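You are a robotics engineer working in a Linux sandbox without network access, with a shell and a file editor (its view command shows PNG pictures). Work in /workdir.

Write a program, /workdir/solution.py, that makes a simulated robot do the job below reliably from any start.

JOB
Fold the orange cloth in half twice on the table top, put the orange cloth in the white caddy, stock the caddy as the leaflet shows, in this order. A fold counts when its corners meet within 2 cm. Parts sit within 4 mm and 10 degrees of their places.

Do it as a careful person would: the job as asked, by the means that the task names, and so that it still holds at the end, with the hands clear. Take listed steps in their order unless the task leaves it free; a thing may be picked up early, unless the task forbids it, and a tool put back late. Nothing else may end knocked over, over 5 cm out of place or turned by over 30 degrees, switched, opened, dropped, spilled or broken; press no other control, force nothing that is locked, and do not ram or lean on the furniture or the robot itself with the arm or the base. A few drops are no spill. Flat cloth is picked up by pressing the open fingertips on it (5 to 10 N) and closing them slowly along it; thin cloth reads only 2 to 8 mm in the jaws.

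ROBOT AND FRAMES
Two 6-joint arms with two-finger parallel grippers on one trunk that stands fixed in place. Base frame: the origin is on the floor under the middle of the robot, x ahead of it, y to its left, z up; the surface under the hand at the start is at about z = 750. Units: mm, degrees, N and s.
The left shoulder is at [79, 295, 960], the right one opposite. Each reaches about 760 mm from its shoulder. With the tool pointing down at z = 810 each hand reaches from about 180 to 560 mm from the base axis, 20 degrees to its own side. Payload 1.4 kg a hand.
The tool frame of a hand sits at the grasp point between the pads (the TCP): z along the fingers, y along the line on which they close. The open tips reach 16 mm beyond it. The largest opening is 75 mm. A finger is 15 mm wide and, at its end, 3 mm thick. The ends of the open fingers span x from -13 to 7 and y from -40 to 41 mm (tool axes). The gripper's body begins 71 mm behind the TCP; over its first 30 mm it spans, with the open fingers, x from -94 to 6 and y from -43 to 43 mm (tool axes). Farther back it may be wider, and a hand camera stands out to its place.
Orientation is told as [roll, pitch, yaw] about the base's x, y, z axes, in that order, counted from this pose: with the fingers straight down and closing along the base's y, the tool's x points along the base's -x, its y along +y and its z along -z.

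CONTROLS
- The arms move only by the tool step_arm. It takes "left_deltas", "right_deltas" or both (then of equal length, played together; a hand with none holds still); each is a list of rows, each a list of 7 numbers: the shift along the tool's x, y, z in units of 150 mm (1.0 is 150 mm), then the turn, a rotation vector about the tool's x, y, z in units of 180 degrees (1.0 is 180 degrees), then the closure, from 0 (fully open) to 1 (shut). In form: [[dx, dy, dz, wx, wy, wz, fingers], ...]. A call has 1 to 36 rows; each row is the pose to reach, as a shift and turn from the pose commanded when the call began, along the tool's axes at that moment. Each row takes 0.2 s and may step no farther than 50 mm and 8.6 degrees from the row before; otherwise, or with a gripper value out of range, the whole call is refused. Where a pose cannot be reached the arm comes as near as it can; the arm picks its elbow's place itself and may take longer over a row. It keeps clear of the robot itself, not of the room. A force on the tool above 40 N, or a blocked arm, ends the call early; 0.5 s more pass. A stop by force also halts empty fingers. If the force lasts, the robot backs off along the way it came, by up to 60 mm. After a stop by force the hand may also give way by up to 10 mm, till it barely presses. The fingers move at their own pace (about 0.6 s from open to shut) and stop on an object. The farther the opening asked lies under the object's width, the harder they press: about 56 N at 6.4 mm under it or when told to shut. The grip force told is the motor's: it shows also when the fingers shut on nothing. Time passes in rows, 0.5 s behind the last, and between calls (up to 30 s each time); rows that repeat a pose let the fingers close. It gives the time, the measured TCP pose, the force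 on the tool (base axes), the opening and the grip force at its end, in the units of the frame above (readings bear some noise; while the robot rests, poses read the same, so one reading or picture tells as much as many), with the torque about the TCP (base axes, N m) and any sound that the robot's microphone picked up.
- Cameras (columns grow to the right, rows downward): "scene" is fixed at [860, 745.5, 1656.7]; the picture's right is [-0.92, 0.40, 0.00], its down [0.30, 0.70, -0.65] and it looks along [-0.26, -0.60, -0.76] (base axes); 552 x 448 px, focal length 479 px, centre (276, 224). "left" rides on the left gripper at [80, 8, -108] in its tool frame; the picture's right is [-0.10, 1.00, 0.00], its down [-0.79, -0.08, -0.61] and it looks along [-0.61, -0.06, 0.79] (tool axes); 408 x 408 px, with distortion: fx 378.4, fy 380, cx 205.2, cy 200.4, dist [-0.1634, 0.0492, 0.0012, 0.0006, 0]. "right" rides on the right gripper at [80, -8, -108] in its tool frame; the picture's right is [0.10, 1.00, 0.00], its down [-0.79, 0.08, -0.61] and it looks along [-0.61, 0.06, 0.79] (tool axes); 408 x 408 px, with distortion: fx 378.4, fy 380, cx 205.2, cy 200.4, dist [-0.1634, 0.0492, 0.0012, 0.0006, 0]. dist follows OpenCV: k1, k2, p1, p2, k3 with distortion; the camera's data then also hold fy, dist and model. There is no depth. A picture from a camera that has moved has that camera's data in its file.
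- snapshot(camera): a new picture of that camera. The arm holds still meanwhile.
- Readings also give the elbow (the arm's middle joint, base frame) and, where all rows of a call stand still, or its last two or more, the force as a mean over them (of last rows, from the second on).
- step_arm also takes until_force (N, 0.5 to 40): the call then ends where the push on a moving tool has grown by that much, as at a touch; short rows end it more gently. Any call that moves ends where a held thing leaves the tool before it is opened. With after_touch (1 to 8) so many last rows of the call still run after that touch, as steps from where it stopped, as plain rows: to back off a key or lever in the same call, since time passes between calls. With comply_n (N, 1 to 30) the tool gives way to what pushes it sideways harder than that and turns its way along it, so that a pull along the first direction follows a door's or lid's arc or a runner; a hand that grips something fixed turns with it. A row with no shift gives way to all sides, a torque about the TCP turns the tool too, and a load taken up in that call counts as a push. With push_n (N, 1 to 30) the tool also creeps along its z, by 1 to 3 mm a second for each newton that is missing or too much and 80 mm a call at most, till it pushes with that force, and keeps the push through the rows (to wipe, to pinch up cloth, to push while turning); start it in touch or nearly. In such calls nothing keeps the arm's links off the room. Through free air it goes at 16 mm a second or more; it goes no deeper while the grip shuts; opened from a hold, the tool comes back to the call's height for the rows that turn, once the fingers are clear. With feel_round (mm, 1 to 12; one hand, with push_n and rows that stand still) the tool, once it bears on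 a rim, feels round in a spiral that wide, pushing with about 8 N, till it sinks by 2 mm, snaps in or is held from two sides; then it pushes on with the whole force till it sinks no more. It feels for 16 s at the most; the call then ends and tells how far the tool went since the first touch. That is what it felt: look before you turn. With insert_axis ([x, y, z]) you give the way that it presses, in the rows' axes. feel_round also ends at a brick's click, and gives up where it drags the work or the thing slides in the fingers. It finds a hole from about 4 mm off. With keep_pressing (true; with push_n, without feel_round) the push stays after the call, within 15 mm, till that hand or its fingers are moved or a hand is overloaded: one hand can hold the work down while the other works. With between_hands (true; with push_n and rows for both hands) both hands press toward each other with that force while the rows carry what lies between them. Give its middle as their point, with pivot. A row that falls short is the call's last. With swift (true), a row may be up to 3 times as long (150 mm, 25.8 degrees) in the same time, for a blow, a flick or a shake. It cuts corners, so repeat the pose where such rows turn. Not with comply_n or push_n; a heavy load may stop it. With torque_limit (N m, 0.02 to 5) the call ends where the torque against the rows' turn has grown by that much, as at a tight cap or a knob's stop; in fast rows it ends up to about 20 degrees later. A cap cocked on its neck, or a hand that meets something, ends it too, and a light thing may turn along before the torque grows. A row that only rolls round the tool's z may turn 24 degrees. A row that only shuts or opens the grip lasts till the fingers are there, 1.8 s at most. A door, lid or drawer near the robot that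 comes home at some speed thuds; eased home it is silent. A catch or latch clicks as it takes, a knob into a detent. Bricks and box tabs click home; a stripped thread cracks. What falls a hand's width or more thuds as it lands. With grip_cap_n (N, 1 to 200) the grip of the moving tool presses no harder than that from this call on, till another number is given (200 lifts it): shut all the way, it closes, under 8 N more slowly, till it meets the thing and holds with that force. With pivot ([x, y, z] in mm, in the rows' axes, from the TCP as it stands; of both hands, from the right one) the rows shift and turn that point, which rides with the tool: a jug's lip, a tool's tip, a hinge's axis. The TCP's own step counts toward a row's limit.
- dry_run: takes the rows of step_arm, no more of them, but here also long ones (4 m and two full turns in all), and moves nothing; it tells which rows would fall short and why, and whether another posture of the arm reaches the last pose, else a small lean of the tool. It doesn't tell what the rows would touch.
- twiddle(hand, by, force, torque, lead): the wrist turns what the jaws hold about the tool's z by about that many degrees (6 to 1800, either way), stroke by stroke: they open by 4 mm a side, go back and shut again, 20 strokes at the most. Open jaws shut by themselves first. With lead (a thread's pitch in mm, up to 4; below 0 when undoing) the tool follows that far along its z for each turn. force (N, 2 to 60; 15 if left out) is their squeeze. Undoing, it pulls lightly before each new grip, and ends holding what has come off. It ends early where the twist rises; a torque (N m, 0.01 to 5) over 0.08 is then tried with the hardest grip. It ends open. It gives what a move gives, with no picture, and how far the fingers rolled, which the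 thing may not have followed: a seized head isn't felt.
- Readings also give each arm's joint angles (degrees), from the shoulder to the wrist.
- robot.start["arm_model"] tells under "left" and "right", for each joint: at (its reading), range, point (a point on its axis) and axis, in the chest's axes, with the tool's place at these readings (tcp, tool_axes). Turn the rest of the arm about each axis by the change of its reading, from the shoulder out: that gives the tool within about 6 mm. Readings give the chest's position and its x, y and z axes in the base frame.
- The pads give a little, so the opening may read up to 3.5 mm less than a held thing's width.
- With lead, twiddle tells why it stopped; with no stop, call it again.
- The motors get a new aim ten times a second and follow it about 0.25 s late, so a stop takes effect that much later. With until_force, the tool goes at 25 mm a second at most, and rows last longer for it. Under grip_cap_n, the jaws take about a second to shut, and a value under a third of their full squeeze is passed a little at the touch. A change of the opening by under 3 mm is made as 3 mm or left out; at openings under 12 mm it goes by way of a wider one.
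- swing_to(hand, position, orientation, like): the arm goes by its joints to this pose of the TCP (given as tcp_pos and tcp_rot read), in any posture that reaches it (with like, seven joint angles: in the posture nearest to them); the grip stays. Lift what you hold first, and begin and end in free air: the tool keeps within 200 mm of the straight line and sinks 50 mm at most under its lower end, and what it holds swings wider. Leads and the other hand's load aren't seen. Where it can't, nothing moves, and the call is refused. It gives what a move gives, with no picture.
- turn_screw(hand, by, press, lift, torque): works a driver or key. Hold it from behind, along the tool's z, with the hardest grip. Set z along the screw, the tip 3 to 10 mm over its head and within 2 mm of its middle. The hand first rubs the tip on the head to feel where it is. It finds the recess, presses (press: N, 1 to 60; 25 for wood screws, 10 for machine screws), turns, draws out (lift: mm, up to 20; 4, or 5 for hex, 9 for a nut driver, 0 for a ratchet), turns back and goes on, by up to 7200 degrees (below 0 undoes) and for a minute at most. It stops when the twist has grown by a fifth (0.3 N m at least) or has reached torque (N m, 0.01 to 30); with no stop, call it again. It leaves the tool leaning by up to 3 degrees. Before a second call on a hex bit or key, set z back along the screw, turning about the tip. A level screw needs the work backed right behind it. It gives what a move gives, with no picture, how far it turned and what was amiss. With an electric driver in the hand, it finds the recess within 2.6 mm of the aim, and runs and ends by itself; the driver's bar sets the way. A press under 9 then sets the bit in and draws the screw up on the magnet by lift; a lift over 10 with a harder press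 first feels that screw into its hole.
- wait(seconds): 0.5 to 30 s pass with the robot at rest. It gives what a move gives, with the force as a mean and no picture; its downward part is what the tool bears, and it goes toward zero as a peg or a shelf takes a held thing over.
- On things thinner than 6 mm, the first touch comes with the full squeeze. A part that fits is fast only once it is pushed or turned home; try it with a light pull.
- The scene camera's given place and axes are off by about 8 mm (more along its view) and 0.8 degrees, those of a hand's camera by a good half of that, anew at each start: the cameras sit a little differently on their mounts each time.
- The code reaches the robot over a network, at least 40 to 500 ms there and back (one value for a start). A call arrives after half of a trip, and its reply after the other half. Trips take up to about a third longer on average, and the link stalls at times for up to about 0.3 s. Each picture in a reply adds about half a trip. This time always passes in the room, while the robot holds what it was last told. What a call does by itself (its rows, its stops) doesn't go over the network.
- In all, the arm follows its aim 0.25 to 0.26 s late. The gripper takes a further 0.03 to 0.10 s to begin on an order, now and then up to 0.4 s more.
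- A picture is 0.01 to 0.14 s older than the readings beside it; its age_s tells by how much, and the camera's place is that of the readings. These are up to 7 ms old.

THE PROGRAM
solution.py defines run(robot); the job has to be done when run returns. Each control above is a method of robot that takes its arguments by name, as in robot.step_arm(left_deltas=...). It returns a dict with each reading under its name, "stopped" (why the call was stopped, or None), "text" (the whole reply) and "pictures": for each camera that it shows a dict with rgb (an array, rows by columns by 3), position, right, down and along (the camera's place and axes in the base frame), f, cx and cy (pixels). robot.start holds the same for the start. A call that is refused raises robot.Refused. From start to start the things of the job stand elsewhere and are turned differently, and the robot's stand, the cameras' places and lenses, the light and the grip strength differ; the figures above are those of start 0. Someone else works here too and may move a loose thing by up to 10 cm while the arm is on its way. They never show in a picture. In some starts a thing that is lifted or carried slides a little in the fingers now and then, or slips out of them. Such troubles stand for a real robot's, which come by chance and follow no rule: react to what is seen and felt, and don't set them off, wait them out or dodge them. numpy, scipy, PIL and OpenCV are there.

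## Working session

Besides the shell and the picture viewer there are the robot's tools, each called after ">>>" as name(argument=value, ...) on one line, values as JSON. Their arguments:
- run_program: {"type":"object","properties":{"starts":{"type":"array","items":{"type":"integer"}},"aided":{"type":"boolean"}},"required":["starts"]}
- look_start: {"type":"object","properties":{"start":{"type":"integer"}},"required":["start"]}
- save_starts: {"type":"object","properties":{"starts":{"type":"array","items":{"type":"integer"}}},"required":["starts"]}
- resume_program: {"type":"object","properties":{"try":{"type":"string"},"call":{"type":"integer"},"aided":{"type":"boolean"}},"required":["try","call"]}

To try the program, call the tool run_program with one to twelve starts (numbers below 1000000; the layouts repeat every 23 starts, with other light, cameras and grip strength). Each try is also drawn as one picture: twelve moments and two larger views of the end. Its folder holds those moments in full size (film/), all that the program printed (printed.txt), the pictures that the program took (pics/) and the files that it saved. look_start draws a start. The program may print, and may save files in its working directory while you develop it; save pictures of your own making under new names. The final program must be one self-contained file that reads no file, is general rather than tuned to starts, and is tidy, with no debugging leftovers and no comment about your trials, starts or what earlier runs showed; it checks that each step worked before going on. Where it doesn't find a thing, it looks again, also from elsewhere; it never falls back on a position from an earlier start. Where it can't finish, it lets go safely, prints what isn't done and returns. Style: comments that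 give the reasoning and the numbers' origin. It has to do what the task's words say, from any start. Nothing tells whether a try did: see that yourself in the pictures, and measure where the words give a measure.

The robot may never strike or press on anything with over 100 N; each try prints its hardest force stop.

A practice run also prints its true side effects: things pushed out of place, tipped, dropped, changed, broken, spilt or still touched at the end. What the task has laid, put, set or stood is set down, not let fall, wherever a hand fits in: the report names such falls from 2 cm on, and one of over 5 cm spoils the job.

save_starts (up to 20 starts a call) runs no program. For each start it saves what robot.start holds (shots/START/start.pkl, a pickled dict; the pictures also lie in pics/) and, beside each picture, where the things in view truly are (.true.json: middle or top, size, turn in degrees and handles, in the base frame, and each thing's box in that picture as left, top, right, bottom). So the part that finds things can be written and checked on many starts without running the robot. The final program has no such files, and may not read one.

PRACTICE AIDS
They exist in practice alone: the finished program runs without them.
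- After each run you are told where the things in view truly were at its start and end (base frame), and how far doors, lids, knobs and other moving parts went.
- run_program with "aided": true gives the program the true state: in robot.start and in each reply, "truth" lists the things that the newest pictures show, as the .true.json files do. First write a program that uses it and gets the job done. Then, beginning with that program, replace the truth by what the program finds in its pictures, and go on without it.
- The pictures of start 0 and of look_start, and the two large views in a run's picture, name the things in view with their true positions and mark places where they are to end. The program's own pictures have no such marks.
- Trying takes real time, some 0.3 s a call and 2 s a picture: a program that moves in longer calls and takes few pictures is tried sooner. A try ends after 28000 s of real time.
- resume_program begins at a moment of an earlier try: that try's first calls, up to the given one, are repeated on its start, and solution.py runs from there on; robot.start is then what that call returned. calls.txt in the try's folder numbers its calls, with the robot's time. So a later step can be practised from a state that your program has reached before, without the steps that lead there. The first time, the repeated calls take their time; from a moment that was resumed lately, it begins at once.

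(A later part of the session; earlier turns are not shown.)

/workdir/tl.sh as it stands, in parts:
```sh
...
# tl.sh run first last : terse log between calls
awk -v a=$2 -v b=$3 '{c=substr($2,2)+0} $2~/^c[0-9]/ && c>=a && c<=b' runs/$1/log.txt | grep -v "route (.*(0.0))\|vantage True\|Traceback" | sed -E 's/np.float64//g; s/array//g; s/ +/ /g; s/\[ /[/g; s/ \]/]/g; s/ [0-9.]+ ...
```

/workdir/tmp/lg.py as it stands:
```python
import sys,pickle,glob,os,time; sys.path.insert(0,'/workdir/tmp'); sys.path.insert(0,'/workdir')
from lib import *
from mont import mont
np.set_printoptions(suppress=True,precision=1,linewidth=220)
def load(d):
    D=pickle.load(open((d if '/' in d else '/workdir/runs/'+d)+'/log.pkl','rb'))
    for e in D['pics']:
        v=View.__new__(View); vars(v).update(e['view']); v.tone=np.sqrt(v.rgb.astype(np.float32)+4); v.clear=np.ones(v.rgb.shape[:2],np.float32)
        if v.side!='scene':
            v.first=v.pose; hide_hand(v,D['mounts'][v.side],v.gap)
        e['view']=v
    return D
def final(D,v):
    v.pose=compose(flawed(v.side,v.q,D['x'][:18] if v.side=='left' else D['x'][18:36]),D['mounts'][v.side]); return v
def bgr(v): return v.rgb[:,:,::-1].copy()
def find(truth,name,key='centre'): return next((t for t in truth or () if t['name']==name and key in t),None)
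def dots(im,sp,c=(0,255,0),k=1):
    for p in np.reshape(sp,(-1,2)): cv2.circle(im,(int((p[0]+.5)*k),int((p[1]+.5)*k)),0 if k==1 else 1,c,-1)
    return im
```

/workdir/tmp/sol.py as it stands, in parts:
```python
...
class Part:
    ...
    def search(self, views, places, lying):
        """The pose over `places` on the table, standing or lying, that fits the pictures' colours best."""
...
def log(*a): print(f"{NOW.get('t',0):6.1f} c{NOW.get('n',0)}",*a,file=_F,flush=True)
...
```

```bash
cd /workdir; for s in 2417 2424 2433; do echo == $s; grep -E "STATE|## scoop|## measure|## seek|## lay|## rolling|contrive|## drag|has_moved" runs/038_start$s/log.txt | sed 's/array//g; s/np.float64//g' | awk '/## rolling/{f=1} f' | cut -c1-260; done
```

```text
== 2417
 180.0 c84 ## rolling 34.1 -1 left [45. 10.  1.] [ 40. -14.  -1.] 0.4s
 180.0 c84 ## rolling 28.9 1 left [ 40. -10.  -1.] [70.  6.  1.] 0.4s
 183.9 c86 ## measure [171.2   6.6 413.2  14.1] T 170,3,10 414,15,8 414,31,5 169,9,3 0.1s
 190.6 c89 ## has_moved False 0.0s
 190.6 c90 ## has_moved False 0.0s
 200.2 c95 ## drag [206.8  32.8 376.   42.9] [181.3  20.9 350.7  16. ] 0.3s
 206.9 c98 ## measure [147.5  -6.5 389.2 -10.9] T 148,-9,10 388,-10,8 388,5,4 146,-2,3 0.1s
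 215.4 c101 ## has_moved False 0.0s
 215.4 c102 ## has_moved False 0.0s
 224.5 c107 ## drag [184.3  17.8 353.5  19.7] [181.3  20.9 350.5  16. ] 0.2s
 240.8 c114 ## measure [145.1  -5.8 384.5 -15.1] T 144,-5,10 385,-13,8 387,2,5 144,2,3 0.3s
 240.8 c114 ## rolling 7.7 1 left [ 40. -10.  -1.] [70.  14.4  1. ] 0.3s
 261.4 c120 ## scoop True [('l', 1, ([ 40., -10.,  -1.]), 4.0, ([368.4,  -1. ,   7.4]), ([ 21.5, -12. ]))]
 261.4 c121 STATE scooped 37 T 144,-5,10 385,-12,20 387,-3,2 143,3,3
 274.3 c124 ## seek {-1: ([143.9,  -3.3])} 0.1s
 278.8 c126 STATE laid [(([162.2,  10. ,  18. ]), ([ 21.5, -12. ]), ([70. , 14.4,  1. ]))] 39 T 144,-5,10 142,-5,28 333,-33,6 143,3,3
 282.4 c128 STATE free 40 T 146,-11,9 141,0,18 335,-34,8 144,-3,3
 282.4 c128 ## lay {-1: ([143.9,  -3.3])} 0.1s
 286.6 c130 ## measure [139.6  -6.7 262.6  -3. ] T 146,-11,9 141,0,18 335,-34,8 144,-3,3 0.1s
 288.9 c132 ## measure [140.8  -6.1 263.7  -1.8] T 146,-11,9 141,0,18 335,-34,8 144,-3,3 0.1s
 291.6 c134 ## has_moved False 0.0s
 299.7 c139 ## drag [201.1  27.5] [202.2  16. ] 0.2s
 301.5 c141 ## measure [153.1 -18.2 276.1 -14.3] T 146,-21,7 141,-10,18 342,-34,7 145,-13,2 0.1s
 318.2 c147 ## scoop True [('l', -1, ([ 50., -20.,   1.]), 8.2, ([185.1,   1.1,  11.5]), ([-44.2, -17.5]))]
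 318.2 c148 STATE scooped 46 T 146,-16,28 142,0,32 341,-38,6 146,-11,15
 321.4 c149   contrive {'l': (([-16., 196., 138.]), ([ 5., -0., -0.]), 0.0)}
 328.8 c152 STATE laid [(([-14.8, 159.4,  27. ]), ([-44.2, -17.5]), ([ 45., -20.,   1.]))] 47 T -52,143,43 -57,159,45 56,84,17 -52,145,29
 332.5 c154 STATE free 48 T -55,145,43 -60,159,44 57,85,17 -53,145,29
 336.8 c156 STATE in T -55,145,43 -60,159,44 57,85,17 -53,145,29
== 2424
 146.9 c66 ## rolling 1.8 -1 left [45. 10.  1.] [ 40. -10.  -1.] 0.3s
 146.9 c66 ## rolling 0.1 1 left [ 40. -10.  -1.] [70. 10.  1.] 0.3s
 150.0 c68 ## measure [153.5  18.5 395.7  17.9] T 153,13,9 390,9,13 395,11,8 155,14,3 0.1s
 161.2 c71 ## has_moved False 0.0s
 161.2 c72 ## has_moved False 0.0s
 170.9 c77 ## drag [189.9  43.4 359.4  47.9] [181.3  20.9 350.8  16. ] 0.4s
 183.6 c81 ## measure [141.   -2.3 385.2 -19.6] T 140,-7,9 382,-25,10 385,-23,4 143,-5,3 0.2s
 194.5 c84 ## has_moved False 0.0s
 194.5 c85 ## has_moved False 0.0s
 206.2 c92 ## drag [179.4  20.  350.9  15.9] [181.7  20.9 353.1  19.1] 0.3s
 216.6 c95 ## measure [141.6  -2.2 386.  -17.9] T 141,-7,9 383,-24,10 386,-22,4 144,-6,3 0.2s
 216.6 c95 ## rolling 0.1 1 left [ 40. -10.  -1.] [70.  17.3  1. ] 0.4s
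 229.9 c101 ## scoop True [('l', 1, ([ 40., -10.,  -1.]), 4.6, ([364.3,   1.4,   9.6]), ([ 23.9, -17.1]))]
 229.9 c102 STATE scooped 30 T 139,-6,9 378,-19,33 384,-16,25 143,-5,3
 242.9 c105 ## seek {-1: ([140.7,  -3.8])} 0.1s
 247.5 c107 STATE laid [(([162.1,  15.4,  18.7]), ([ 23.9, -17.1]), ([70. , 17.3,  1. ]))] 32 T 140,-12,8 144,-12,30 130,0,28 143,-11,2
 251.3 c109 STATE free 33 T 141,-16,7 142,-22,12 129,-6,14 144,-15,0
 251.3 c109 ## lay {-1: ([140.7,  -3.8])} 0.1s
 255.3 c111 ## measure [140.1  -7.  262.8 -14.5] T 141,-16,7 142,-22,12 129,-6,14 144,-15,0 0.1s
 258.2 c113 ## measure [140.1  -6.3 263.1  -5.1] T 141,-16,7 142,-22,12 129,-6,14 144,-15,0 0.1s
 263.9 c115 ## has_moved False 0.0s
 272.7 c120 ## drag [201.3  26.1] [201.6  16. ] 0.2s
 281.0 c124 ## measure [134.9  -5.3 255.1 -31. ] T 139,-23,4 140,-29,9 127,-15,13 142,-22,-3 0.2s
 285.4 c127 ## has_moved False 0.0s
 294.6 c131 ## scoop True [('l', -1, ([ 50., -20.,   1.]), 10.0, ([176.9,   3.2,  14.5]), ([-42.1, -17.8]))]
 294.6 c132 STATE scooped 41 T 139,-20,22 137,-24,36 125,-13,35 142,-19,16
 305.2 c136 STATE laid [(([  6.5, 159.6,  30.4]), ([-42.1, -17.8]), ([ 45., -20.,   1.]))] 42 T -30,136,39 -33,135,54 -45,147,53 -25,136,33
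 309.0 c138 STATE free 43 T -33,127,11 -34,126,17 -46,141,20 -28,123,7
 312.4 c140 STATE in T -33,127,11 -34,126,17 -46,141,20 -28,123,7
== 2433
 159.2 c80 ## rolling 54.1 -1 left [45. 20.  1.] [ 30.  -19.6  -1. ] 0.4s
 159.2 c80 ## rolling 56.2 1 left [ 30. -10.  -1.] [60.  10.4  1. ] 0.3s
 161.8 c82 ## measure [147.8  12.4 386.7   6.4] T 160,9,9 401,5,13 397,2,7 156,16,3 0.1s
 169.9 c85 ## has_moved False 0.0s
 169.9 c86 ## has_moved False 0.0s
 183.1 c96 ## drag [184.4  41.4 351.5  32.3] [180.9  16.  348.2  20.9] 0.5s
 194.4 c100 ## measure [146.2 -21.  386.9  -3.4] T 158,-21,6 400,-5,12 396,-8,7 153,-15,0 0.2s
 202.7 c103 ## has_moved False 0.0s
 202.7 c104 ## has_moved False 0.0s
 215.7 c114 ## drag [179.8  15.9 349.   18.9] [181.2  20.5 350.1  20.9] 0.4s
 227.6 c118 ## measure [144.8 -15.3 387.1  -3. ] T 158,-16,8 400,-5,12 397,-9,7 153,-10,2 0.2s
 227.6 c118 ## rolling 169.6 -1 left [45. 20.  1.] [ 30.  -25.8  -1. ] 0.4s
 239.4 c124 ## scoop True [('l', -1, ([45., 20.,  1.]), 4.3, ([174.1,  -0.4,   8.6]), ([-24.8, -14.5]))]
 239.4 c125 STATE scooped 32 T 163,-13,29 400,-5,12 397,-8,7 158,-7,20
 252.2 c129 ## seek {1: ([394.1,  -5.3])} 0.1s
 252.2 c129   contrive {'l': (([372.,  11.,  20.]), ([ 9., -0., -3.]), 0.0)}
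 254.8 c131 STATE laid [(([373.4,  19.1,  21.9]), ([-24.8, -14.5]), ([ 30. , -25.8,  -1. ]))] 34 T 398,14,44 401,-12,12 397,-15,6 409,24,30
 257.4 c133 STATE free 35 T 401,-6,27 399,-17,12 395,-20,5 411,12,22
 257.4 c133 ## lay {1: ([394.1,  -5.3])} 0.2s
 259.7 c135 ## measure [260.4 -10.7 383.4 -11.9] T 401,-6,27 399,-17,12 395,-20,5 411,12,22 0.2s
 263.5 c137 ## measure [263.4  -6.3 386.3 -11.5] T 401,-6,27 399,-17,12 395,-20,5 411,12,22 0.1s
 265.4 c139 ## has_moved False 0.0s
 276.4 c147 ## drag [326.2  22.4] [324.8  16. ] 0.2s
 278.3 c149 ## measure [265.9 -53.1 388.5 -42.9] T 409,-34,-3 402,-31,-29 395,-28,-38 408,-26,14 0.1s
 280.3 c151 ## has_moved False 0.0s
 289.7 c157 ## drag [321.9  15.8] [327.2  46.6] 0.2s
 291.4 c159 ## measure [265.6 -22.8 388.5 -23.7] T 414,-11,16 407,-24,7 400,-29,-1 414,2,23 0.1s
 293.4 c161 ## has_moved False 0.0s
 301.7 c167 ## drag [327.3  16. ] [327.   23.3] 0.2s
 303.4 c169 ## measure [272.8 -16.7 395.8 -19.8] T 415,-5,14 408,-17,11 400,-22,5 413,7,21 0.1s
 314.1 c175 ## scoop True [('l', 1, ([40., 10.,  1.]), 8.6, ([351.4,  -1.3,  14.2]), ([43.8, -9.5]))]
 314.1 c176 STATE scooped 45 T 416,-7,25 405,-22,21 394,-22,16 411,2,32
 324.5 c180 STATE laid [(([ 46.2, 156. ,  24.8]), ([43.8, -9.5]), ([45., 10.,  1.]))] 46 T 112,150,42 102,133,34 94,138,26 106,157,47
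 327.8 c182 STATE free 47 T 113,145,21 104,131,23 94,135,18 110,148,31
 330.4 c184 STATE in T 113,145,21 104,131,23 94,135,18 110,148,31
```

```bash
cd /workdir; cat > tmp/f2.py <<'EOF'
import sys,re,glob,numpy as np
np.set_printoptions(suppress=True,linewidth=200)
def T(l): return np.array([[float(x) for x in c.split(',')] for c in l.split(' T ')[-1].split()[:4]])
for d in sorted(sum([glob.glob(f'/workdir/runs/{r}_start*') for r in sys.argv[1:]],[])):
    L=[l.replace('array','').replace('np.float64','') for l in open(d+'/log.txt')]
    sc=[i for i,l in enumerate(L) if '## scoop True' in l]
    if len(sc)<2: print(d,'short'); continue
    laid=[i for i,l in enumerate(L) if 'STATE laid' in l]; free=[i for i,l in enumerate(L) if 'STATE free' in l]
    print(d[-13:])
    # F1
    A,B=T(L[laid[0]]),T(L[free[0]])
    print('   F1 lying y',A[[3,2],1],'top-bottom laid',(A[[0,1]]-A[[3,2]])[:,:2].ravel(),'free',(B[[0,1]]-B[[3,2]])[:,:2].ravel(), 'seeks',sum('## seek' in l for l in L[:laid[0]]))
    i=sc[1]; m=re.search(r"\('(.)', (-?1), \(\[(.*?)\]\), ([\d.]+), \(\[(.*?)\]\), \(\[(.*?)\]\)",L[i]); side=int(m[2])
    pre=T([l for l in L[:i] if '## measure' in l][-1])
    # order: bottom lying, top lying, inner flap, outer flap
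    o=[3,0,1,2] if side==1 else [2,1,0,3]
    print('   F2 side',side,'jaws',m[3],'gap',m[4],'tip',m[5],'lay',re.search(r'\(\[([^\[]*?)\]\)\)\] ',L[laid[1]])[1] if len(laid)>1 else '', 'pre y',pre[o,1])
    def show(tag,C,flip):
        C=C[o].copy(); C[:,0]*=-side
        d=C[3]-C[2]; d[0]*=flip
        print(f'      {tag:8} outer-inner',d,'' if flip<0 else f'rel bottom {(C[1:]-C[0])[:,:2].ravel()} z {C[:,2]} y0 {C[0,1]}')
    show('pre',pre,-1); show('scooped',T(L[i+1]),-1)
    if len(laid)>1: show('laid',T(L[laid[1]]),1); show('free',T(L[free[1]]),1)
    if len(sc)>2:
        show('dragged',T([l for l in L[:sc[2]] if '## measure' in l][-1]),1)
        e=[l for l in L if 'STATE in' in l]
        if e: show('in',T(e[0]),1)
EOF
python tmp/f2.py 038
```

```text
038_start2416
   F1 lying y [22.  5.] top-bottom laid [ 0.  5. -7.  5.] free [ 0. -2. -1. -2.] seeks 1
   F2 side 1 jaws  40., -10.,  -1. gap 4.5 tip 366.1,   0.2,   9.3 lay 70. , 18.1,  1.  pre y [ -4.  -7. -24. -22.]
      pre      outer-inner [ 2.  2. -5.] Traceback (most recent call last):
  File "/workdir/tmp/f2.py", line 22, in <module>
    show('pre',pre,-1); show('scooped',T(L[i+1]),-1)
                                       ~^^^^^^^^
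  File "/workdir/tmp/f2.py", line 3, in T
    def T(l): return np.array([[float(x) for x in c.split(',')] for c in l.split(' T ')[-1].split()[:4]])
                                ~~~~~^^^
ValueError: could not convert string to float: 'c112'
```

```bash
cd /workdir; sed -i "s/show('scooped',T(L\[i+1\]),-1)/show('scooped',T(next(l for l in L[i:] if 'STATE scooped' in l)),-1)/" tmp/f2.py; python tmp/f2.py 038
```

```text
038_start2416
   F1 lying y [22.  5.] top-bottom laid [ 0.  5. -7.  5.] free [ 0. -2. -1. -2.] seeks 1
   F2 side 1 jaws  40., -10.,  -1. gap 4.5 tip 366.1,   0.2,   9.3 lay 70. , 18.1,  1.  pre y [ -4.  -7. -24. -22.]
      pre      outer-inner [ 2.  2. -5.] 
      scooped  outer-inner [ 2.  3. -6.] 
      laid     outer-inner [10. 12. -2.] rel bottom [ 1. -2.  4.  0. 14. 12.] z [ 2.  8. 29. 27.] y0 -10.0
      free     outer-inner [12. 15.  3.] rel bottom [ 0. -2.  2. -4. 14. 11.] z [ 0.  6. 11. 14.] y0 -17.0
      dragged  outer-inner [11. 12.  5.] rel bottom [ 0. -3.  3. -5. 14.  7.] z [-1.  5. 10. 15.] y0 -17.0
      in       outer-inner [8. 9. 4.] rel bottom [ 0.  0.  3. -6. 11.  3.] z [ 7. 13. 17. 21.] y0 130.0
038_start2417
   F1 lying y [12. 30.] top-bottom laid [ 0.  5. -6. -5.] free [  1.  -6.   0. -16.] seeks 1
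   F2 side 1 jaws  40., -10.,  -1. gap 4.0 tip 368.4,  -1. ,   7.4 lay 70. , 14.4,  1.  pre y [  2.  -5. -13.   2.]
      pre      outer-inner [ 2. 15. -3.] 
      scooped  outer-inner [  2.   9. -18.] 
      laid     outer-inner [-191.  -28.  -22.] rel bottom [  -1.   -8.    1.   -8. -190.  -36.] z [ 3. 10. 28.  6.] y0 3.0
      free     outer-inner [-194.  -34.  -10.] rel bottom [  -2.   -8.    3.    3. -191.  -31.] z [ 3.  9. 18.  8.] y0 -3.0
      dragged  outer-inner [-201.  -24.  -11.] rel bottom [  -1.   -8.    4.    3. -197.  -21.] z [ 2.  7. 18.  7.] y0 -13.0
      in       outer-inner [-117.  -74.  -27.] rel bottom [   2.    0.    7.   14. -110.  -60.] z [29. 43. 44. 17.] y0 145.0
038_start2418
   F1 lying y [29.  9.] top-bottom laid [ -5.  19. -11.  10.] free [ 3. -8. -3.  2.] seeks 1
   F2 side 1 jaws  40., -10.,  -1. gap 4.6 tip 361.9,   0.3,   9.3 lay 70. , 16.8,  1.  pre y [  6.  -3. -19. -20.]
      pre      outer-inner [ 2. -1. -6.] 
      scooped  outer-inner [ 4.  3. -5.] 
      laid     outer-inner [12. 10. -2.] rel bottom [ -2.  -7.  -5. -11.   7.  -1.] z [ 3.  9. 28. 26.] y0 0.0
      free     outer-inner [12. 12.  4.] rel bottom [ -2.  -8.  -7. -17.   5.  -5.] z [ 3.  8. 13. 17.] y0 -5.0
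      dragged  outer-inner [12. 13.  5.] rel bottom [ -2.  -8.  -5. -16.   7.  -3.] z [ 2.  8. 12. 17.] y0 -7.0
      in       outer-inner [10. 13. 13.] rel bottom [ -1. -12.  -3. -22.   7.  -9.] z [12. 14. 15. 28.] y0 154.0
038_start2424
   F1 lying y [17. 18.] top-bottom laid [  1.   9. -11.  16.] free [-2. -1. -5. -2.] seeks 1
   F2 side 1 jaws  40., -10.,  -1. gap 4.6 tip 364.3,   1.4,   9.6 lay 70. , 17.3,  1.  pre y [ -6.  -7. -24. -22.]
      pre      outer-inner [ 3.  2. -6.] 
      scooped  outer-inner [ 6.  3. -8.] 
      laid     outer-inner [14. 12. -2.] rel bottom [ 3. -1. -1. -1. 13. 11.] z [ 2.  8. 30. 28.] y0 -11.0
      free     outer-inner [13. 16.  2.] rel bottom [ 3. -1.  2. -7. 15.  9.] z [ 0.  7. 12. 14.] y0 -15.0
      dragged  outer-inner [13. 14.  4.] rel bottom [ 3. -1.  2. -7. 15.  7.] z [-3.  4.  9. 13.] y0 -22.0
      in       outer-inner [12. 15.  3.] rel bottom [ 5.  4.  6.  3. 18. 18.] z [ 7. 11. 17. 20.] y0 123.0
038_start2427
   F1 lying y [38. 10.] top-bottom laid [ 3.  9. -7. 10.] free [-2. -7. -2. -2.] seeks 1
   F2 side -1 jaws 45., 10.,  1. gap 4.4 tip 167.5,   0.2,  10.8 lay  40. , -16.4,  -1.  pre y [ -5.  -8. -19. -12.]
      pre      outer-inner [ 2.  7. -5.] 
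      scooped  outer-inner [  2.   8. -10.] 
      laid     outer-inner [  9.  14. -14.] rel bottom [ -1.  -3. -11.   0.  -2.  14.] z [ 6. 12. 39. 25.] y0 -7.0
      free     outer-inner [ 6. 20. -1.] rel bottom [  0.  -3.  -9. -12.  -3.   8.] z [ 5. 11. 23. 22.] y0 -9.0
      dragged  outer-inner [ 2. 19.  3.] rel bottom [ -1.  -3.  -7. -13.  -5.   6.] z [ 3.  9. 19. 22.] y0 -11.0
      in       outer-inner [-4. 10.  5.] rel bottom [  1.  -9.  -1. -17.  -5.  -7.] z [25. 31. 37. 42.] y0 149.0
038_start2432
   F1 lying y [21.  8.] top-bottom laid [-2.  3. -2.  3.] free [-3. -1.  0.  1.] seeks 1
   F2 side -1 jaws 40., 10.,  1. gap 6.2 tip 175.3,   1.9,   8.7 lay  30. , -15.3,  -1.  pre y [ -4.  -4. -17. -15.]
      pre      outer-inner [ -2.   2. -10.] 
      scooped  outer-inner [-1.  3. -8.] 
      laid     outer-inner [  5.   9. -11.] rel bottom [ 1.  1.  3. 16.  8. 25.] z [ 5. 11. 39. 28.] y0 -5.0
      free     outer-inner [ 2. 19.  1.] rel bottom [ 1.  1.  3.  3.  5. 22.] z [ 7. 14. 31. 32.] y0 -5.0
      dragged  outer-inner [-2. 13.  8.] rel bottom [ 1.  0.  4.  2.  2. 15.] z [ 5. 13. 25. 33.] y0 -12.0
      in       outer-inner [-3.  5.  7.] rel bottom [ 1.  1.  4.  6.  1. 11.] z [26. 33. 37. 44.] y0 142.0
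038_start2433
   F1 lying y [15.  3.] top-bottom laid [ 5.  5. -2. 16.] free [ 4. -7.  4.  3.] seeks 1
   F2 side -1 jaws 45., 20.,  1. gap 4.3 tip 174.1,  -0.4,   8.6 lay  30. , -25.8,  -1.  pre y [ -9.  -5. -16. -10.]
      pre      outer-inner [ 5.  6. -6.] 
      scooped  outer-inner [ 5.  6. -9.] 
      laid     outer-inner [ 11.  10. -14.] rel bottom [ 4.  3.  1. 29. 12. 39.] z [ 6. 12. 44. 30.] y0 -15.0
      free     outer-inner [10. 18. -5.] rel bottom [ 4.  3.  6. 14. 16. 32.] z [ 5. 12. 27. 22.] y0 -20.0
      dragged  outer-inner [-2. 12.  7.] rel bottom [ 8.  5. 15. 17. 13. 29.] z [ 5. 11. 14. 21.] y0 -22.0
      in       outer-inner [-3.  3. 10.] rel bottom [10. -4. 19. 10. 16. 13.] z [18. 23. 21. 31.] y0 135.0
038_start2436
   F1 lying y [ 5. 39.] top-bottom laid [  6.   5. -14.   4.] free [ -1.  -7.  -2. -14.] seeks 1
   F2 side 1 jaws  30., -40.,  -1. gap 7.4 tip 364.1,   2. ,  12.1 lay 50., 45.,  1. pre y [ -2.  -8. -20.  -6.]
      pre      outer-inner [ 5. 14. -3.] 
      scooped  outer-inner [ 1.  3. -1.] 
      laid     outer-inner [ 0.  7. -5.] rel bottom [ 3. -7.  1. 10.  1. 17.] z [ 3.  9. 39. 34.] y0 -4.0
      free     outer-inner [ 3. 23. -4.] rel bottom [  3.  -6.  -1. -19.   2.   4.] z [ 3.  8. 23. 19.] y0 -8.0
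      dragged  outer-inner [-3. 19.  1.] rel bottom [  3.  -7.   0. -20.  -3.  -1.] z [ 2.  7. 19. 20.] y0 -7.0
      in       outer-inner [-8. 13.  1.] rel bottom [  4.  -4.   4. -18.  -4.  -5.] z [ 7. 12. 22. 23.] y0 142.0
```

```bash
cd /workdir; for s in 2416 2417 2418 2424 2427 2432 2433 2436; do echo == $s; grep -E "STATE|## scoop|## seek|contrive|corner \(" runs/038_start$s/log.txt | sed 's/array//g; s/np.float64//g; s/  */ /g' | awk '/## scoop True/{f=1} f{print} /STATE free/{exit}' | cut -c1-230; done
```

```text
== 2416
 164.1 c76 ## scoop True [('l', -1, ([ 40., -10., 1.]), 2.6, ([175.5, -5. , 5. ]), ([-22.9, -14.2])), ('r', 1, ([ 35., -40., 1.]), 2.6, ([374.1, -5.5, 8.6]), ([ 22.9, -11.7]))]
 164.1 c77 STATE scooped 22 T 146,-13,14 393,-11,16 386,228,3 148,222,3
 177.4 c83 corner (-1,) [148.2 16.3]
 177.4 c83 corner (1,) [385.6 2.7]
 177.4 c83 ## seek {-1: ([148.2, 16.3]), 1: ([385.6, 2.7])} 0.2s
 180.9 c85 STATE laid [(([171.2, 34. , 11.1]), ([-22.9, -14.2]), ([ 27., -10., 1.])), (([359.3, 15.8, 14.2]), ([ 22.9, -11.7]), ([ 27., -40., 1.]))] 25 T 143,27,21 379,10,24 386,5,8 143,22,3
 184.6 c87 STATE free 26 T 143,12,9 386,0,13 387,2,7 143,14,3
== 2417
 149.7 c70 ## scoop True [('l', -1, ([40., 0., 1.]), 2.6, ([161.1, -2.7, 6.5]), ([-20.7, -12.5])), ('r', 1, ([ 40., -30., 1.]), 3.0, ([370.1, -4. , 11.6]), ([ 23.5, -15.8]))]
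 149.7 c71 STATE scooped 21 T 146,-9,17 391,-22,30 404,209,3 165,227,3
 152.0 c72 contrive {'l': (([161., -38., 198.]), ([ 5., -0., -0.]), 0.0), 'r': (([368., -38., 198.]), ([-9., -0., 1.]), 0.0)}
 152.0 c72 contrive {'l': (([162., -45., 235.]), ([ 5., -0., -0.]), 0.0), 'r': (([369., -45., 235.]), ([-11., -3., 6.]), 0.0)}
 152.0 c72 contrive {'l': (([162., -45., 193.]), ([ 5., -0., -0.]), 0.0), 'r': (([369., -45., 193.]), ([-9., -0., 1.]), 0.0)}
 163.9 c77 corner (-1,) [167.5 5.8]
 163.9 c77 corner (1,) None
 163.9 c77 ## seek {-1: ([167.5, 5.8]), 1: ([408. , 22.5])} 0.1s
 163.9 c77 contrive {'r': (([385., 43., 12.]), ([15., 2., -0.]), 0.0)}
 168.3 c79 STATE laid [(([185.8, 20.5, 10.1]), ([-20.7, -12.5]), ([27., 0., 1.])), (([381.9, 40.7, 16.7]), ([ 23.5, -15.8]), ([ 27., -30., 1.]))] 24 T 170,17,21 401,25,35 407,30,7 170,12,3
 172.4 c81 STATE free 25 T 170,3,10 414,15,8 414,31,5 169,9,3
== 2418
 108.0 c46 ## scoop True [('l', -1, ([ 40., -10., 1.]), 2.6, ([170.2, -2.3, 5.5]), ([-23.7, -17.2])), ('r', 1, ([ 35., -40., 1.]), 2.2, ([375.3, -3.9, 9.1]), ([ 26.2, -14.5]))]
 108.0 c47 STATE scooped 15 T 146,-7,16 394,-12,19 396,227,3 161,229,3
 114.5 c49 contrive {'r': (([374., 139., 105.]), ([9., 1., 2.]), 0.0)}
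 114.5 c49 contrive {'r': (([374., 149., 102.]), ([-11., 1., -2.]), 0.0)}
 119.5 c50 contrive {'r': (([375., 56., 68.]), ([8., 1., 1.]), 0.0)}
 121.8 c53 corner (-1,) [142.3 29.5]
 121.8 c53 corner (1,) [380.5 6.8]
 121.8 c53 ## seek {-1: ([142.3, 29.5]), 1: ([380.5, 6.8])} 0.2s
 125.3 c55 STATE laid [(([164.4, 52.8, 15. ]), ([-23.7, -17.2]), ([ 27., -10., 1.])), (([353.3, 25.2, 11.9]), ([ 26.2, -14.5]), ([ 27., -40., 1.]))] 18 T 141,48,28 371,19,20 382,9,7 146,29,3
 129.0 c57 STATE free 19 T 146,22,10 379,9,13 382,7,8 143,30,3
== 2424
 114.2 c51 ## scoop True [('l', -1, ([ 40., -10., 1.]), 2.6, ([170.5, -4.8, 5.1]), ([-24.1, -14.6])), ('r', 1, ([ 35., -40., 1.]), 2.7, ([377.1, -1.9, 11.2]), ([ 23.9, -19.6]))]
 114.2 c52 STATE scooped 16 T 144,-12,14 389,-11,25 392,221,3 153,224,3
 128.0 c58 corner (-1,) [155.9 15.3]
 128.0 c58 corner (1,) [393. 15.2]
 128.0 c58 ## seek {-1: ([155.9, 15.3]), 1: ([393. , 15.2])} 0.2s
 131.8 c60 STATE laid [(([180.6, 31.8, 11.6]), ([-24.1, -14.6]), ([ 27., -10., 1.])), (([367.4, 39. , 14.1]), ([ 23.9, -19.6]), ([ 27., -40., 1.]))] 19 T 155,26,22 380,34,27 391,18,8 154,17,3
 135.5 c62 STATE free 20 T 153,13,9 390,9,13 395,11,8 155,14,3
== 2427
 113.3 c52 ## scoop True [('l', -1, ([40., 0., 1.]), 2.7, ([166.1, -1.1, 7.8]), ([-21.5, -18. ])), ('r', 1, ([ 40., -30., 1.]), 2.5, ([375.3, -3.7, 8.4]), ([ 20.4, -14.9]))]
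 113.3 c53 STATE scooped 16 T 148,-10,21 395,-12,17 388,226,3 151,224,3
 115.9 c54 contrive {'r': (([374., -38., 197.]), ([-7., -0., 1.]), 0.0)}
 115.9 c54 contrive {'r': (([374., -45., 235.]), ([-12., -3., 2.]), 0.0)}
 115.9 c54 contrive {'l': (([167., -45., 193.]), ([ 5., -0., -0.]), 0.0), 'r': (([374., -45., 193.]), ([-8., -0., 1.]), 0.0)}
 128.0 c59 corner (-1,) [140.8 30.3]
 128.0 c59 corner (1,) None
 128.0 c59 ## seek {-1: ([140.8, 30.3]), 1: ([380.8, 8.4])} 0.1s
 128.0 c59 contrive {'r': (([360., 31., 28.]), ([7., 1., 1.]), 0.0)}
 128.0 c59 contrive {'r': (([360., 28., 12.]), ([9., 0., 1.]), 0.0)}
 132.5 c61 STATE laid [(([160.9, 53.7, 14.6]), ([-21.5, -18. ]), ([27., 0., 1.])), (([357.8, 26.5, 16. ]), ([ 20.4, -14.9]), ([ 27., -30., 1.]))] 19 T 143,47,30 378,20,26 385,10,5 140,38,3
 136.7 c63 STATE free 20 T 139,29,9 381,5,13 383,7,7 141,36,3
== 2432
 111.3 c59 ## scoop True [('l', -1, ([40., 20., -1.]), 2.5, ([166.3, -6.7, 5.2]), ([-20.9, -10.9])), ('r', 1, ([ 40., -20., 1.]), 2.2, ([381.2, -2.9, 5. ]), ([ 18.5, -15.6]))]
 111.3 c60 STATE scooped 18 T 144,-11,12 390,-12,12 392,226,3 156,227,3
 124.5 c66 corner (-1,) [140.5 14.3]
 124.5 c66 corner (1,) None
 124.5 c66 ## seek {-1: ([140.5, 14.3]), 1: ([381.1, 1.2])} 0.1s
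 127.7 c68 STATE laid [(([160.4, 26.5, 9.6]), ([-20.9, -10.9]), ([27., 20., -1.])), (([364.3, 17.1, 9.4]), ([ 18.5, -15.6]), ([ 27., -20., 1.]))] 21 T 138,24,17 373,11,18 375,8,2 140,21,2
 131.2 c70 STATE free 22 T 136,12,13 376,0,14 376,-1,7 139,13,3
== 2433
 126.1 c65 ## scoop True [('l', -1, ([45., 10., 1.]), 2.4, ([175.1, -7.8, 2.7]), ([-25.1, -10.3])), ('r', 1, ([ 25., -10., 1.]), 3.4, ([373.2, -2.8, 10.1]), ([ 23.1, -13.8]))]
 126.1 c66 STATE scooped 18 T 163,-14,15 403,-10,24 400,227,3 162,227,3
 126.1 c66 contrive {'l': (([176., -12., 45.]), ([6., 1., 1.]), 0.0), 'r': (([372., -12., 45.]), ([-6., -2., 1.]), 0.0)}
 128.2 c67 contrive {'r': (([372., -38., 197.]), ([-7., -1., 1.]), 0.0)}
 128.2 c67 contrive {'r': (([372., -45., 235.]), ([-19., -5., 3.]), 0.0)}
 128.2 c67 contrive {'r': (([372., -45., 193.]), ([-12., -2., 1.]), 0.0)}
 128.2 c67 contrive {'l': (([176., -45., 152.]), ([6., 1., 1.]), 0.0), 'r': (([372., -45., 152.]), ([-6., -2., 1.]), 0.0)}
 128.2 c67 contrive {'l': (([176., -45., 110.]), ([6., 1., 1.]), 0.0), 'r': (([372., -45., 110.]), ([-6., -2., 1.]), 0.0)}
 132.6 c68 contrive {'l': (([176., 30., 100.]), ([6., 1., 1.]), 0.0), 'r': (([372., 30., 100.]), ([-7., -2., 1.]), 0.0)}
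 132.6 c68 contrive {'l': (([176., 65., 100.]), ([6., 1., 1.]), 0.0), 'r': (([372., 65., 100.]), ([-7., -1., 1.]), 0.0)}
 132.6 c68 contrive {'l': (([176., 100., 100.]), ([6., 1., 1.]), 0.0), 'r': (([372., 100., 100.]), ([-6., -1., 1.]), 0.0)}
 132.6 c68 contrive {'l': (([176., 139., 105.]), ([6., 1., 1.]), 0.0), 'r': (([372., 139., 105.]), ([-6., -1., 1.]), 0.0)}
 132.6 c68 contrive {'l': (([176., 178., 110.]), ([6., 1., 1.]), 0.0), 'r': (([372., 178., 110.]), ([-6., -1., 1.]), 0.0)}
 132.6 c68 contrive {'l': (([176., 149., 102.]), ([6., 1., 1.]), 0.0), 'r': (([372., 149., 102.]), ([-6., -1., 1.]), 0.0)}
 132.6 c68 contrive {'l': (([176., 120., 95.]), ([6., 1., 1.]), 0.0), 'r': (([372., 120., 95.]), ([-6., -1., 1.]), 0.0)}
 137.3 c69 contrive {'l': (([175., 52., 68.]), ([5., 1., 1.]), 0.0), 'r': (([373., 56., 68.]), ([-6., -1., 0.]), 0.0)}
 139.5 c72 corner (-1,) [148.7 12.1]
 139.5 c72 corner (1,) [386.6 3.5]
 139.5 c72 ## seek {-1: ([148.7, 12.1]), 1: ([386.6, 3.5])} 0.2s
 139.5 c72 contrive {'r': (([369., 40., 48.]), ([-6., -1., 1.]), 0.0)}
 139.5 c72 contrive {'l': (([174., 30., 28.]), ([5., 2., 1.]), 0.0), 'r': (([363., 25., 28.]), ([-13., -2., 3.]), 0.0)}
 139.5 c72 contrive {'l': (([174., 27., 12.]), ([5., 2., 1.]), 0.0), 'r': (([363., 22., 12.]), ([-13., -2., 3.]), 0.0)}
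 142.7 c74 STATE laid [(([173. , 25.3, 9.8]), ([-25.1, -10.3]), ([27., 10., 1.])), (([363.9, 23.5, 12.1]), ([ 23.1, -13.8]), ([ 27., -10., 1.]))] 21 T 161,20,25 395,19,26 397,3,9 156,15,3
 146.2 c76 STATE free 22 T 160,9,9 401,5,13 397,2,7 156,16,3
== 2436
 126.9 c61 ## scoop True [('l', -1, ([35., 0., 1.]), 2.5, ([160.4, -3.2, 7. ]), ([-20.5, -13.1])), ('r', 1, ([ 25., -40., 1.]), 2.8, ([365.2, -3.6, 7.3]), ([ 23.6, -12.5]))]
 126.9 c62 STATE scooped 19 T 144,-14,22 375,-11,32 387,219,3 145,222,3
 139.7 c68 corner (-1,) [171.4 3.6]
 139.7 c68 corner (1,) None
 139.7 c68 ## seek {-1: ([171.4, 3.6]), 1: ([410.4, 34.8])} 0.1s
 143.1 c70 STATE laid [(([192.6, 18.2, 10.3]), ([-20.5, -13.1]), ([27., 0., 1.])), (([384.2, 52.1, 13.7]), ([ 23.6, -12.5]), ([ 27., -40., 1.]))] 22 T 175,10,24 394,43,40 408,39,9 169,5,3
 146.6 c72 STATE free 23 T 168,-3,9 407,25,9 409,39,6 169,4,3
```

```bash
cd /workdir; cat exp/dbg.py | head -80; for s in 2417 2424; do awk '/## scoop True/{n++} n==2{print; if(++k>14) exit}' runs/038_start$s/log.txt | cut -c1-220; done; for s in 2416 2418 2427 2432 2433 2436; do grep "## rolling" runs/038_start$s/log.txt | cut -c1-100; done
```

```text
# ---- development only
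import pickle, os, time, traceback
np.set_printoptions(suppress=True,precision=1,linewidth=220)
LOG=[]; NOW={}; _F=open('log.txt','w')
START=int(os.getcwd().split('start')[-1]) if 'start' in os.getcwd() else int(os.environ.get('K',0))
def log(*a): print(f"{NOW.get('t',0):6.1f} c{NOW.get('n',0)}",*a,file=_F,flush=True)
def extra(r): return ' '.join(l for l in r['text'].split('\n') if not l.startswith(('left_','right_','chest','time_s','stopped','truth','left joints','right joints')))[:200]
class Spy:
    def __init__(s,r): s.r=r; s.start=r.start; s.Refused=r.Refused; NOW['robot']=s; NOW['truth']=r.start.get('truth')
    def __getattr__(s,n):
        def f(**k):
            o=getattr(s.r,n)(**k); NOW['t']=o.get('time_s',NOW.get('t',0)); NOW['n']=NOW.get('n',0)+1; NOW['reply']=o
            if n=='snapshot': NOW['truth']=o.get('truth')
            return o
        return f
def loc(p): 
    r=NOW['S'].room
    return p if r.frame is None else r.local(p)
_drive=drive
def drive(paths,free=True,**o):
    s=_drive(paths,free,**o)
    for a,p in paths.items():
        log('  go',a.side[0],len(p),loc(fingertips(a)),'e',a.pose[0]-p[-1][0],turn_of(a.pose[1]@p[-1][1].T),'F',a.force,'gap',a.gap,s or '',extra(NOW['reply']) if s else '')
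    return s
_grip=grip
def grip(o,**k):
    s=_grip(o,**k); log('  grip',[(a.side[0],round(r[-1],1),a.gap) for a,r in o.items()],k or '',s or ''); return s
_init=Survey.__init__
def init(s,*a): NOW['S']=s; _init(s,*a)
Survey.__init__=init
_picture=Survey.picture
def picture(s,arm):
    v=_picture(s,arm); LOG.append(dict(view=v,truth=NOW['truth'],t=NOW.get('t'),x=s.x.copy(),mounts=dict(s.mounts),frame=s.room.frame,tool=arm.pose,tag=traceback.extract_stack()[-3].name)); v.n=len(LOG)-1
    log('PIC',len(LOG)-1,arm.side,LOG[-1]['tag']); return v
Survey.picture=picture
def scene():
    v=View(NOW['robot'].snapshot(camera='scene')['pictures']['scene']); v.side='scene'
    LOG.append(dict(view=v,truth=NOW['truth'],t=NOW.get('t'),frame=NOW['S'].room.frame,tag='scene')); return len(LOG)-1
def traced(cls,name,show=lambda r:r):
    f=getattr(cls,name)
    def g(*a,**k):
        t=time.process_time(); r=f(*a,**k); log(name,show(r),f'{time.process_time()-t:.2f}s'); return r
    setattr(cls,name,g)
traced(Survey,'see_caddy'); traced(Survey,'see_edge'); traced(Room,'route',lambda r:(len(r[0]),round(r[1],1))); traced(Survey,'vantage',lambda r:r is not None)
def find(truth,name,key='centre'):
    return next((t for t in truth or () if t['name']==name and key in t),None)
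def save():
    out=[dict(e,view={k:x for k,x in vars(e['view']).items() if k not in('tone','clear')}) for e in LOG]
    S=NOW.get('S')
    pickle.dump(dict(pics=out,start=NOW['robot'].start.get('truth'),x=S and S.x,cov=S and S.cov,mounts=S and S.mounts,frame=S and S.room.frame),open('log.pkl','wb'))
 261.4 c120 ## scoop True [('l', 1, array([ 40., -10.,  -1.]), 4.0, array([368.4,  -1. ,   7.4]), array([ 21.5, -12. ]))]
 261.4 c121 PIC 37 left scoop
 261.4 c121 STATE scooped 37 T 144,-5,10 385,-12,20 387,-3,2 143,3,3
 269.4 c122   go l 34 [196.9  42.6  88.7] e [-1.   0.4  0.3] [ 0.2 -0.2  0.1] F [-1.2 -0.7  0.7] gap 3.6  
 274.3 c123   go l 21 [169.8  42.6  61.9] e [-1.9  0.3 -0.2] [-0.2 -0.2 -0.2] F [-3.2 -0.3  1. ] gap 3.6  
 274.3 c124 PIC 38 left g
 274.3 c124 see_edge True 0.02s
 274.3 c124 ## rim_below 392 T 144,-5,10 151,35,79 325,-36,1 143,3,3 0.0s
 274.3 c124 corner (-1,) [143.9  -3.3]
 274.3 c124 ## seek {-1: array([143.9,  -3.3])} 0.1s
 278.8 c125   go l 17 [162.2  10.   18. ] e [-0.4  0.6 -1.7] [0.7 0.6 0.3] F [ 0.2 -0.5  0.6] gap 3.6  
 278.8 c126 PIC 39 left let_go
 278.8 c126 STATE laid [(([162.2,  10. ,  18. ]), ([ 21.5, -12. ]), ([70. , 14.4,  1. ]))] 39 T 144,-5,10 142,-5,28 333,-33,6 143,3,3
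 282.4 c127   go l 13 [163.5 -34.5  89.5] e [-2.4 -0.7 -3.4] [0.  1.  0.2] F [-0.2 -0.6 -1.3] gap 51.2  
 282.4 c128 PIC 40 left let_go
 229.9 c101 ## scoop True [('l', 1, array([ 40., -10.,  -1.]), 4.6, array([364.3,   1.4,   9.6]), array([ 23.9, -17.1]))]
 229.9 c102 PIC 30 left scoop
 229.9 c102 STATE scooped 30 T 139,-6,9 378,-19,33 384,-16,25 143,-5,3
 237.9 c103   go l 34 [193.6  46.6  90.6] e [ 0.3 -0.9  2.2] [ 0.9 -2.  -0.4] F [-1.4  1.   0.5] gap 4.4  
 242.9 c104   go l 21 [165.5  55.1  63.5] e [ 2.7 -0.1  1.4] [-0.4 -1.7 -0.8] F [-4.1  0.8  0.2] gap 4.4  
 242.9 c105 PIC 31 left g
 242.9 c105 see_edge True 0.02s
 242.9 c105 ## rim_below 737 T 139,-5,9 150,40,92 137,47,80 142,-5,3 0.0s
 242.9 c105 corner (-1,) [140.7  -3.8]
 242.9 c105 ## seek {-1: array([140.7,  -3.8])} 0.1s
 247.5 c106   go l 17 [162.1  15.4  18.7] e [-0.3 -0.6 -1.1] [0.3 1.2 0.6] F [ 0.2 -0.3  1.3] gap 4.4  
 247.5 c107 PIC 32 left let_go
 247.5 c107 STATE laid [(([162.1,  15.4,  18.7]), ([ 23.9, -17.1]), ([70. , 17.3,  1. ]))] 32 T 140,-12,8 144,-12,30 130,0,28 143,-11,2
 251.3 c108   go l 13 [159.  -25.9  96.8] e [2.2 0.8 2.2] [ 0.3 -0.5  0.2] F [ 1.2  0.7 -1. ] gap 52.7  
 251.3 c109 PIC 33 left let_go
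 195.8 c91 ## rolling 1.2 -1 left [45. 10.  1.] [50.  -5.1 -1. ] 0.3s
 195.8 c91 ## rolling 0.1 1 left [ 40. -10.  -1.] [70.  14.9  1. ] 0.3s
 228.3 c105 ## rolling 0.1 1 left [ 40. -10.  -1.] [70.  18.1  1. ] 0.4s
 140.1 c61 ## rolling 1.1 -1 left [45. 10.  1.] [50. -3. -1.] 0.3s
 140.1 c61 ## rolling 0.1 1 left [ 40. -10.  -1.] [70. 17.  1.] 0.3s
 176.8 c76 ## rolling 0.1 1 left [ 40. -10.  -1.] [70.  16.8  1. ] 0.3s
 148.7 c67 ## rolling 1.6 -1 left [45. 10.  1.] [40.  1. -1.] 0.4s
 148.7 c67 ## rolling 22.1 1 left [ 45. -10.  -1.] [60. 21.  1.] 0.4s
 178.3 c81 ## rolling 7.4 -1 left [45. 10.  1.] [ 40.  -16.4  -1. ] 0.3s
 139.2 c73 ## rolling 2.2 -1 right [40. 20.  1.] [ 30.  -13.7  -1. ] 0.3s
 139.2 c73 ## rolling 4.4 1 right [ 40. -10.  -1.] [40.  16.3  1. ] 0.3s
 165.2 c87 ## rolling 2.2 -1 right [40. 10.  1.] [ 30.  -15.3  -1. ] 0.4s
 159.2 c80 ## rolling 54.1 -1 left [45. 20.  1.] [ 30.  -19.6  -1. ] 0.4s
 159.2 c80 ## rolling 56.2 1 left [ 30. -10.  -1.] [60.  10.4  1. ] 0.3s
 227.6 c118 ## rolling 169.6 -1 left [45. 20.  1.] [ 30.  -25.8  -1. ] 0.4s
 155.2 c75 ## rolling 343.4 -1 left [35. 30.  1.] [ 30.  -43.4  -1. ] 0.3s
 155.2 c75 ## rolling 24.3 1 left [ 30. -40.  -1.] [40.  26.6  1. ] 0.3s
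 189.4 c91 ## rolling 78.3 1 left [ 30. -40.  -1.] [50. 45.  1.] 0.3s
```

```bash
cd /workdir; cat show.py; grep -E "PIC" runs/038_start2424/log.txt | sed -n 20,45p | tr '\n' ';'
```

```text
import sys; sys.path.insert(0,'/workdir/tmp')
from lg import *
# show.py cols scale run i,j,k [run i,j,k ...]
cols,scale=int(sys.argv[1]),float(sys.argv[2]); ims=[];lb=[]
for run,idx in zip(sys.argv[3::2],sys.argv[4::2]):
    L=pickle.load(open(f'runs/{run}/log.pkl','rb'))['pics']
    for i in map(int,idx.split(',')):
        im=L[i]['view']['rgb'][:,:,::-1]; s=L[i]['view']['side']
        ims.append(im[:340] if s!='scene' else im[60:400,100:508]); lb.append(f'{run[9:]}:{i}{s[0]}')
mont(ims,'tmp/a.png',cols,scale,lb)
 131.8 c60 PIC 19 left let_go; 135.5 c62 PIC 20 left let_go; 146.9 c66 PIC 21 left measure; 150.0 c68 PIC 22 left measure; 161.2 c71 PIC 23 left g; 161.2 c72 PIC 24 right g; 183.6 c81 PIC 25 left measure; 194.5 c84 PIC 26 left g; 194.5 c85 PIC 27 right g; 216.6 c95 PIC 28 left measure; 221.4 c97 PIC 29 left scoop; 229.9 c102 PIC 30 left scoop; 242.9 c105 PIC 31 left g; 247.5 c107 PIC 32 left let_go; 251.3 c109 PIC 33 left let_go; 255.3 c111 PIC 34 left measure; 258.2 c113 PIC 35 left measure; 263.9 c115 PIC 36 left g; 277.7 c122 PIC 37 left measure; 281.0 c124 PIC 38 left measure; 285.4 c126 PIC 39 left scoop; 285.4 c127 PIC 40 left g; 294.6 c132 PIC 41 left scoop; 305.2 c136 PIC 42 left let_go; 309.0 c138 PIC 43 left let_go; 312.4 c140 PIC 44 left run;
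```

```bash
cd /workdir; python show.py 4 1.0 038_start2424 28,29,31,33,34,38,39,44 038_start2417 35,36,41,48
```

```text
(no output)
```

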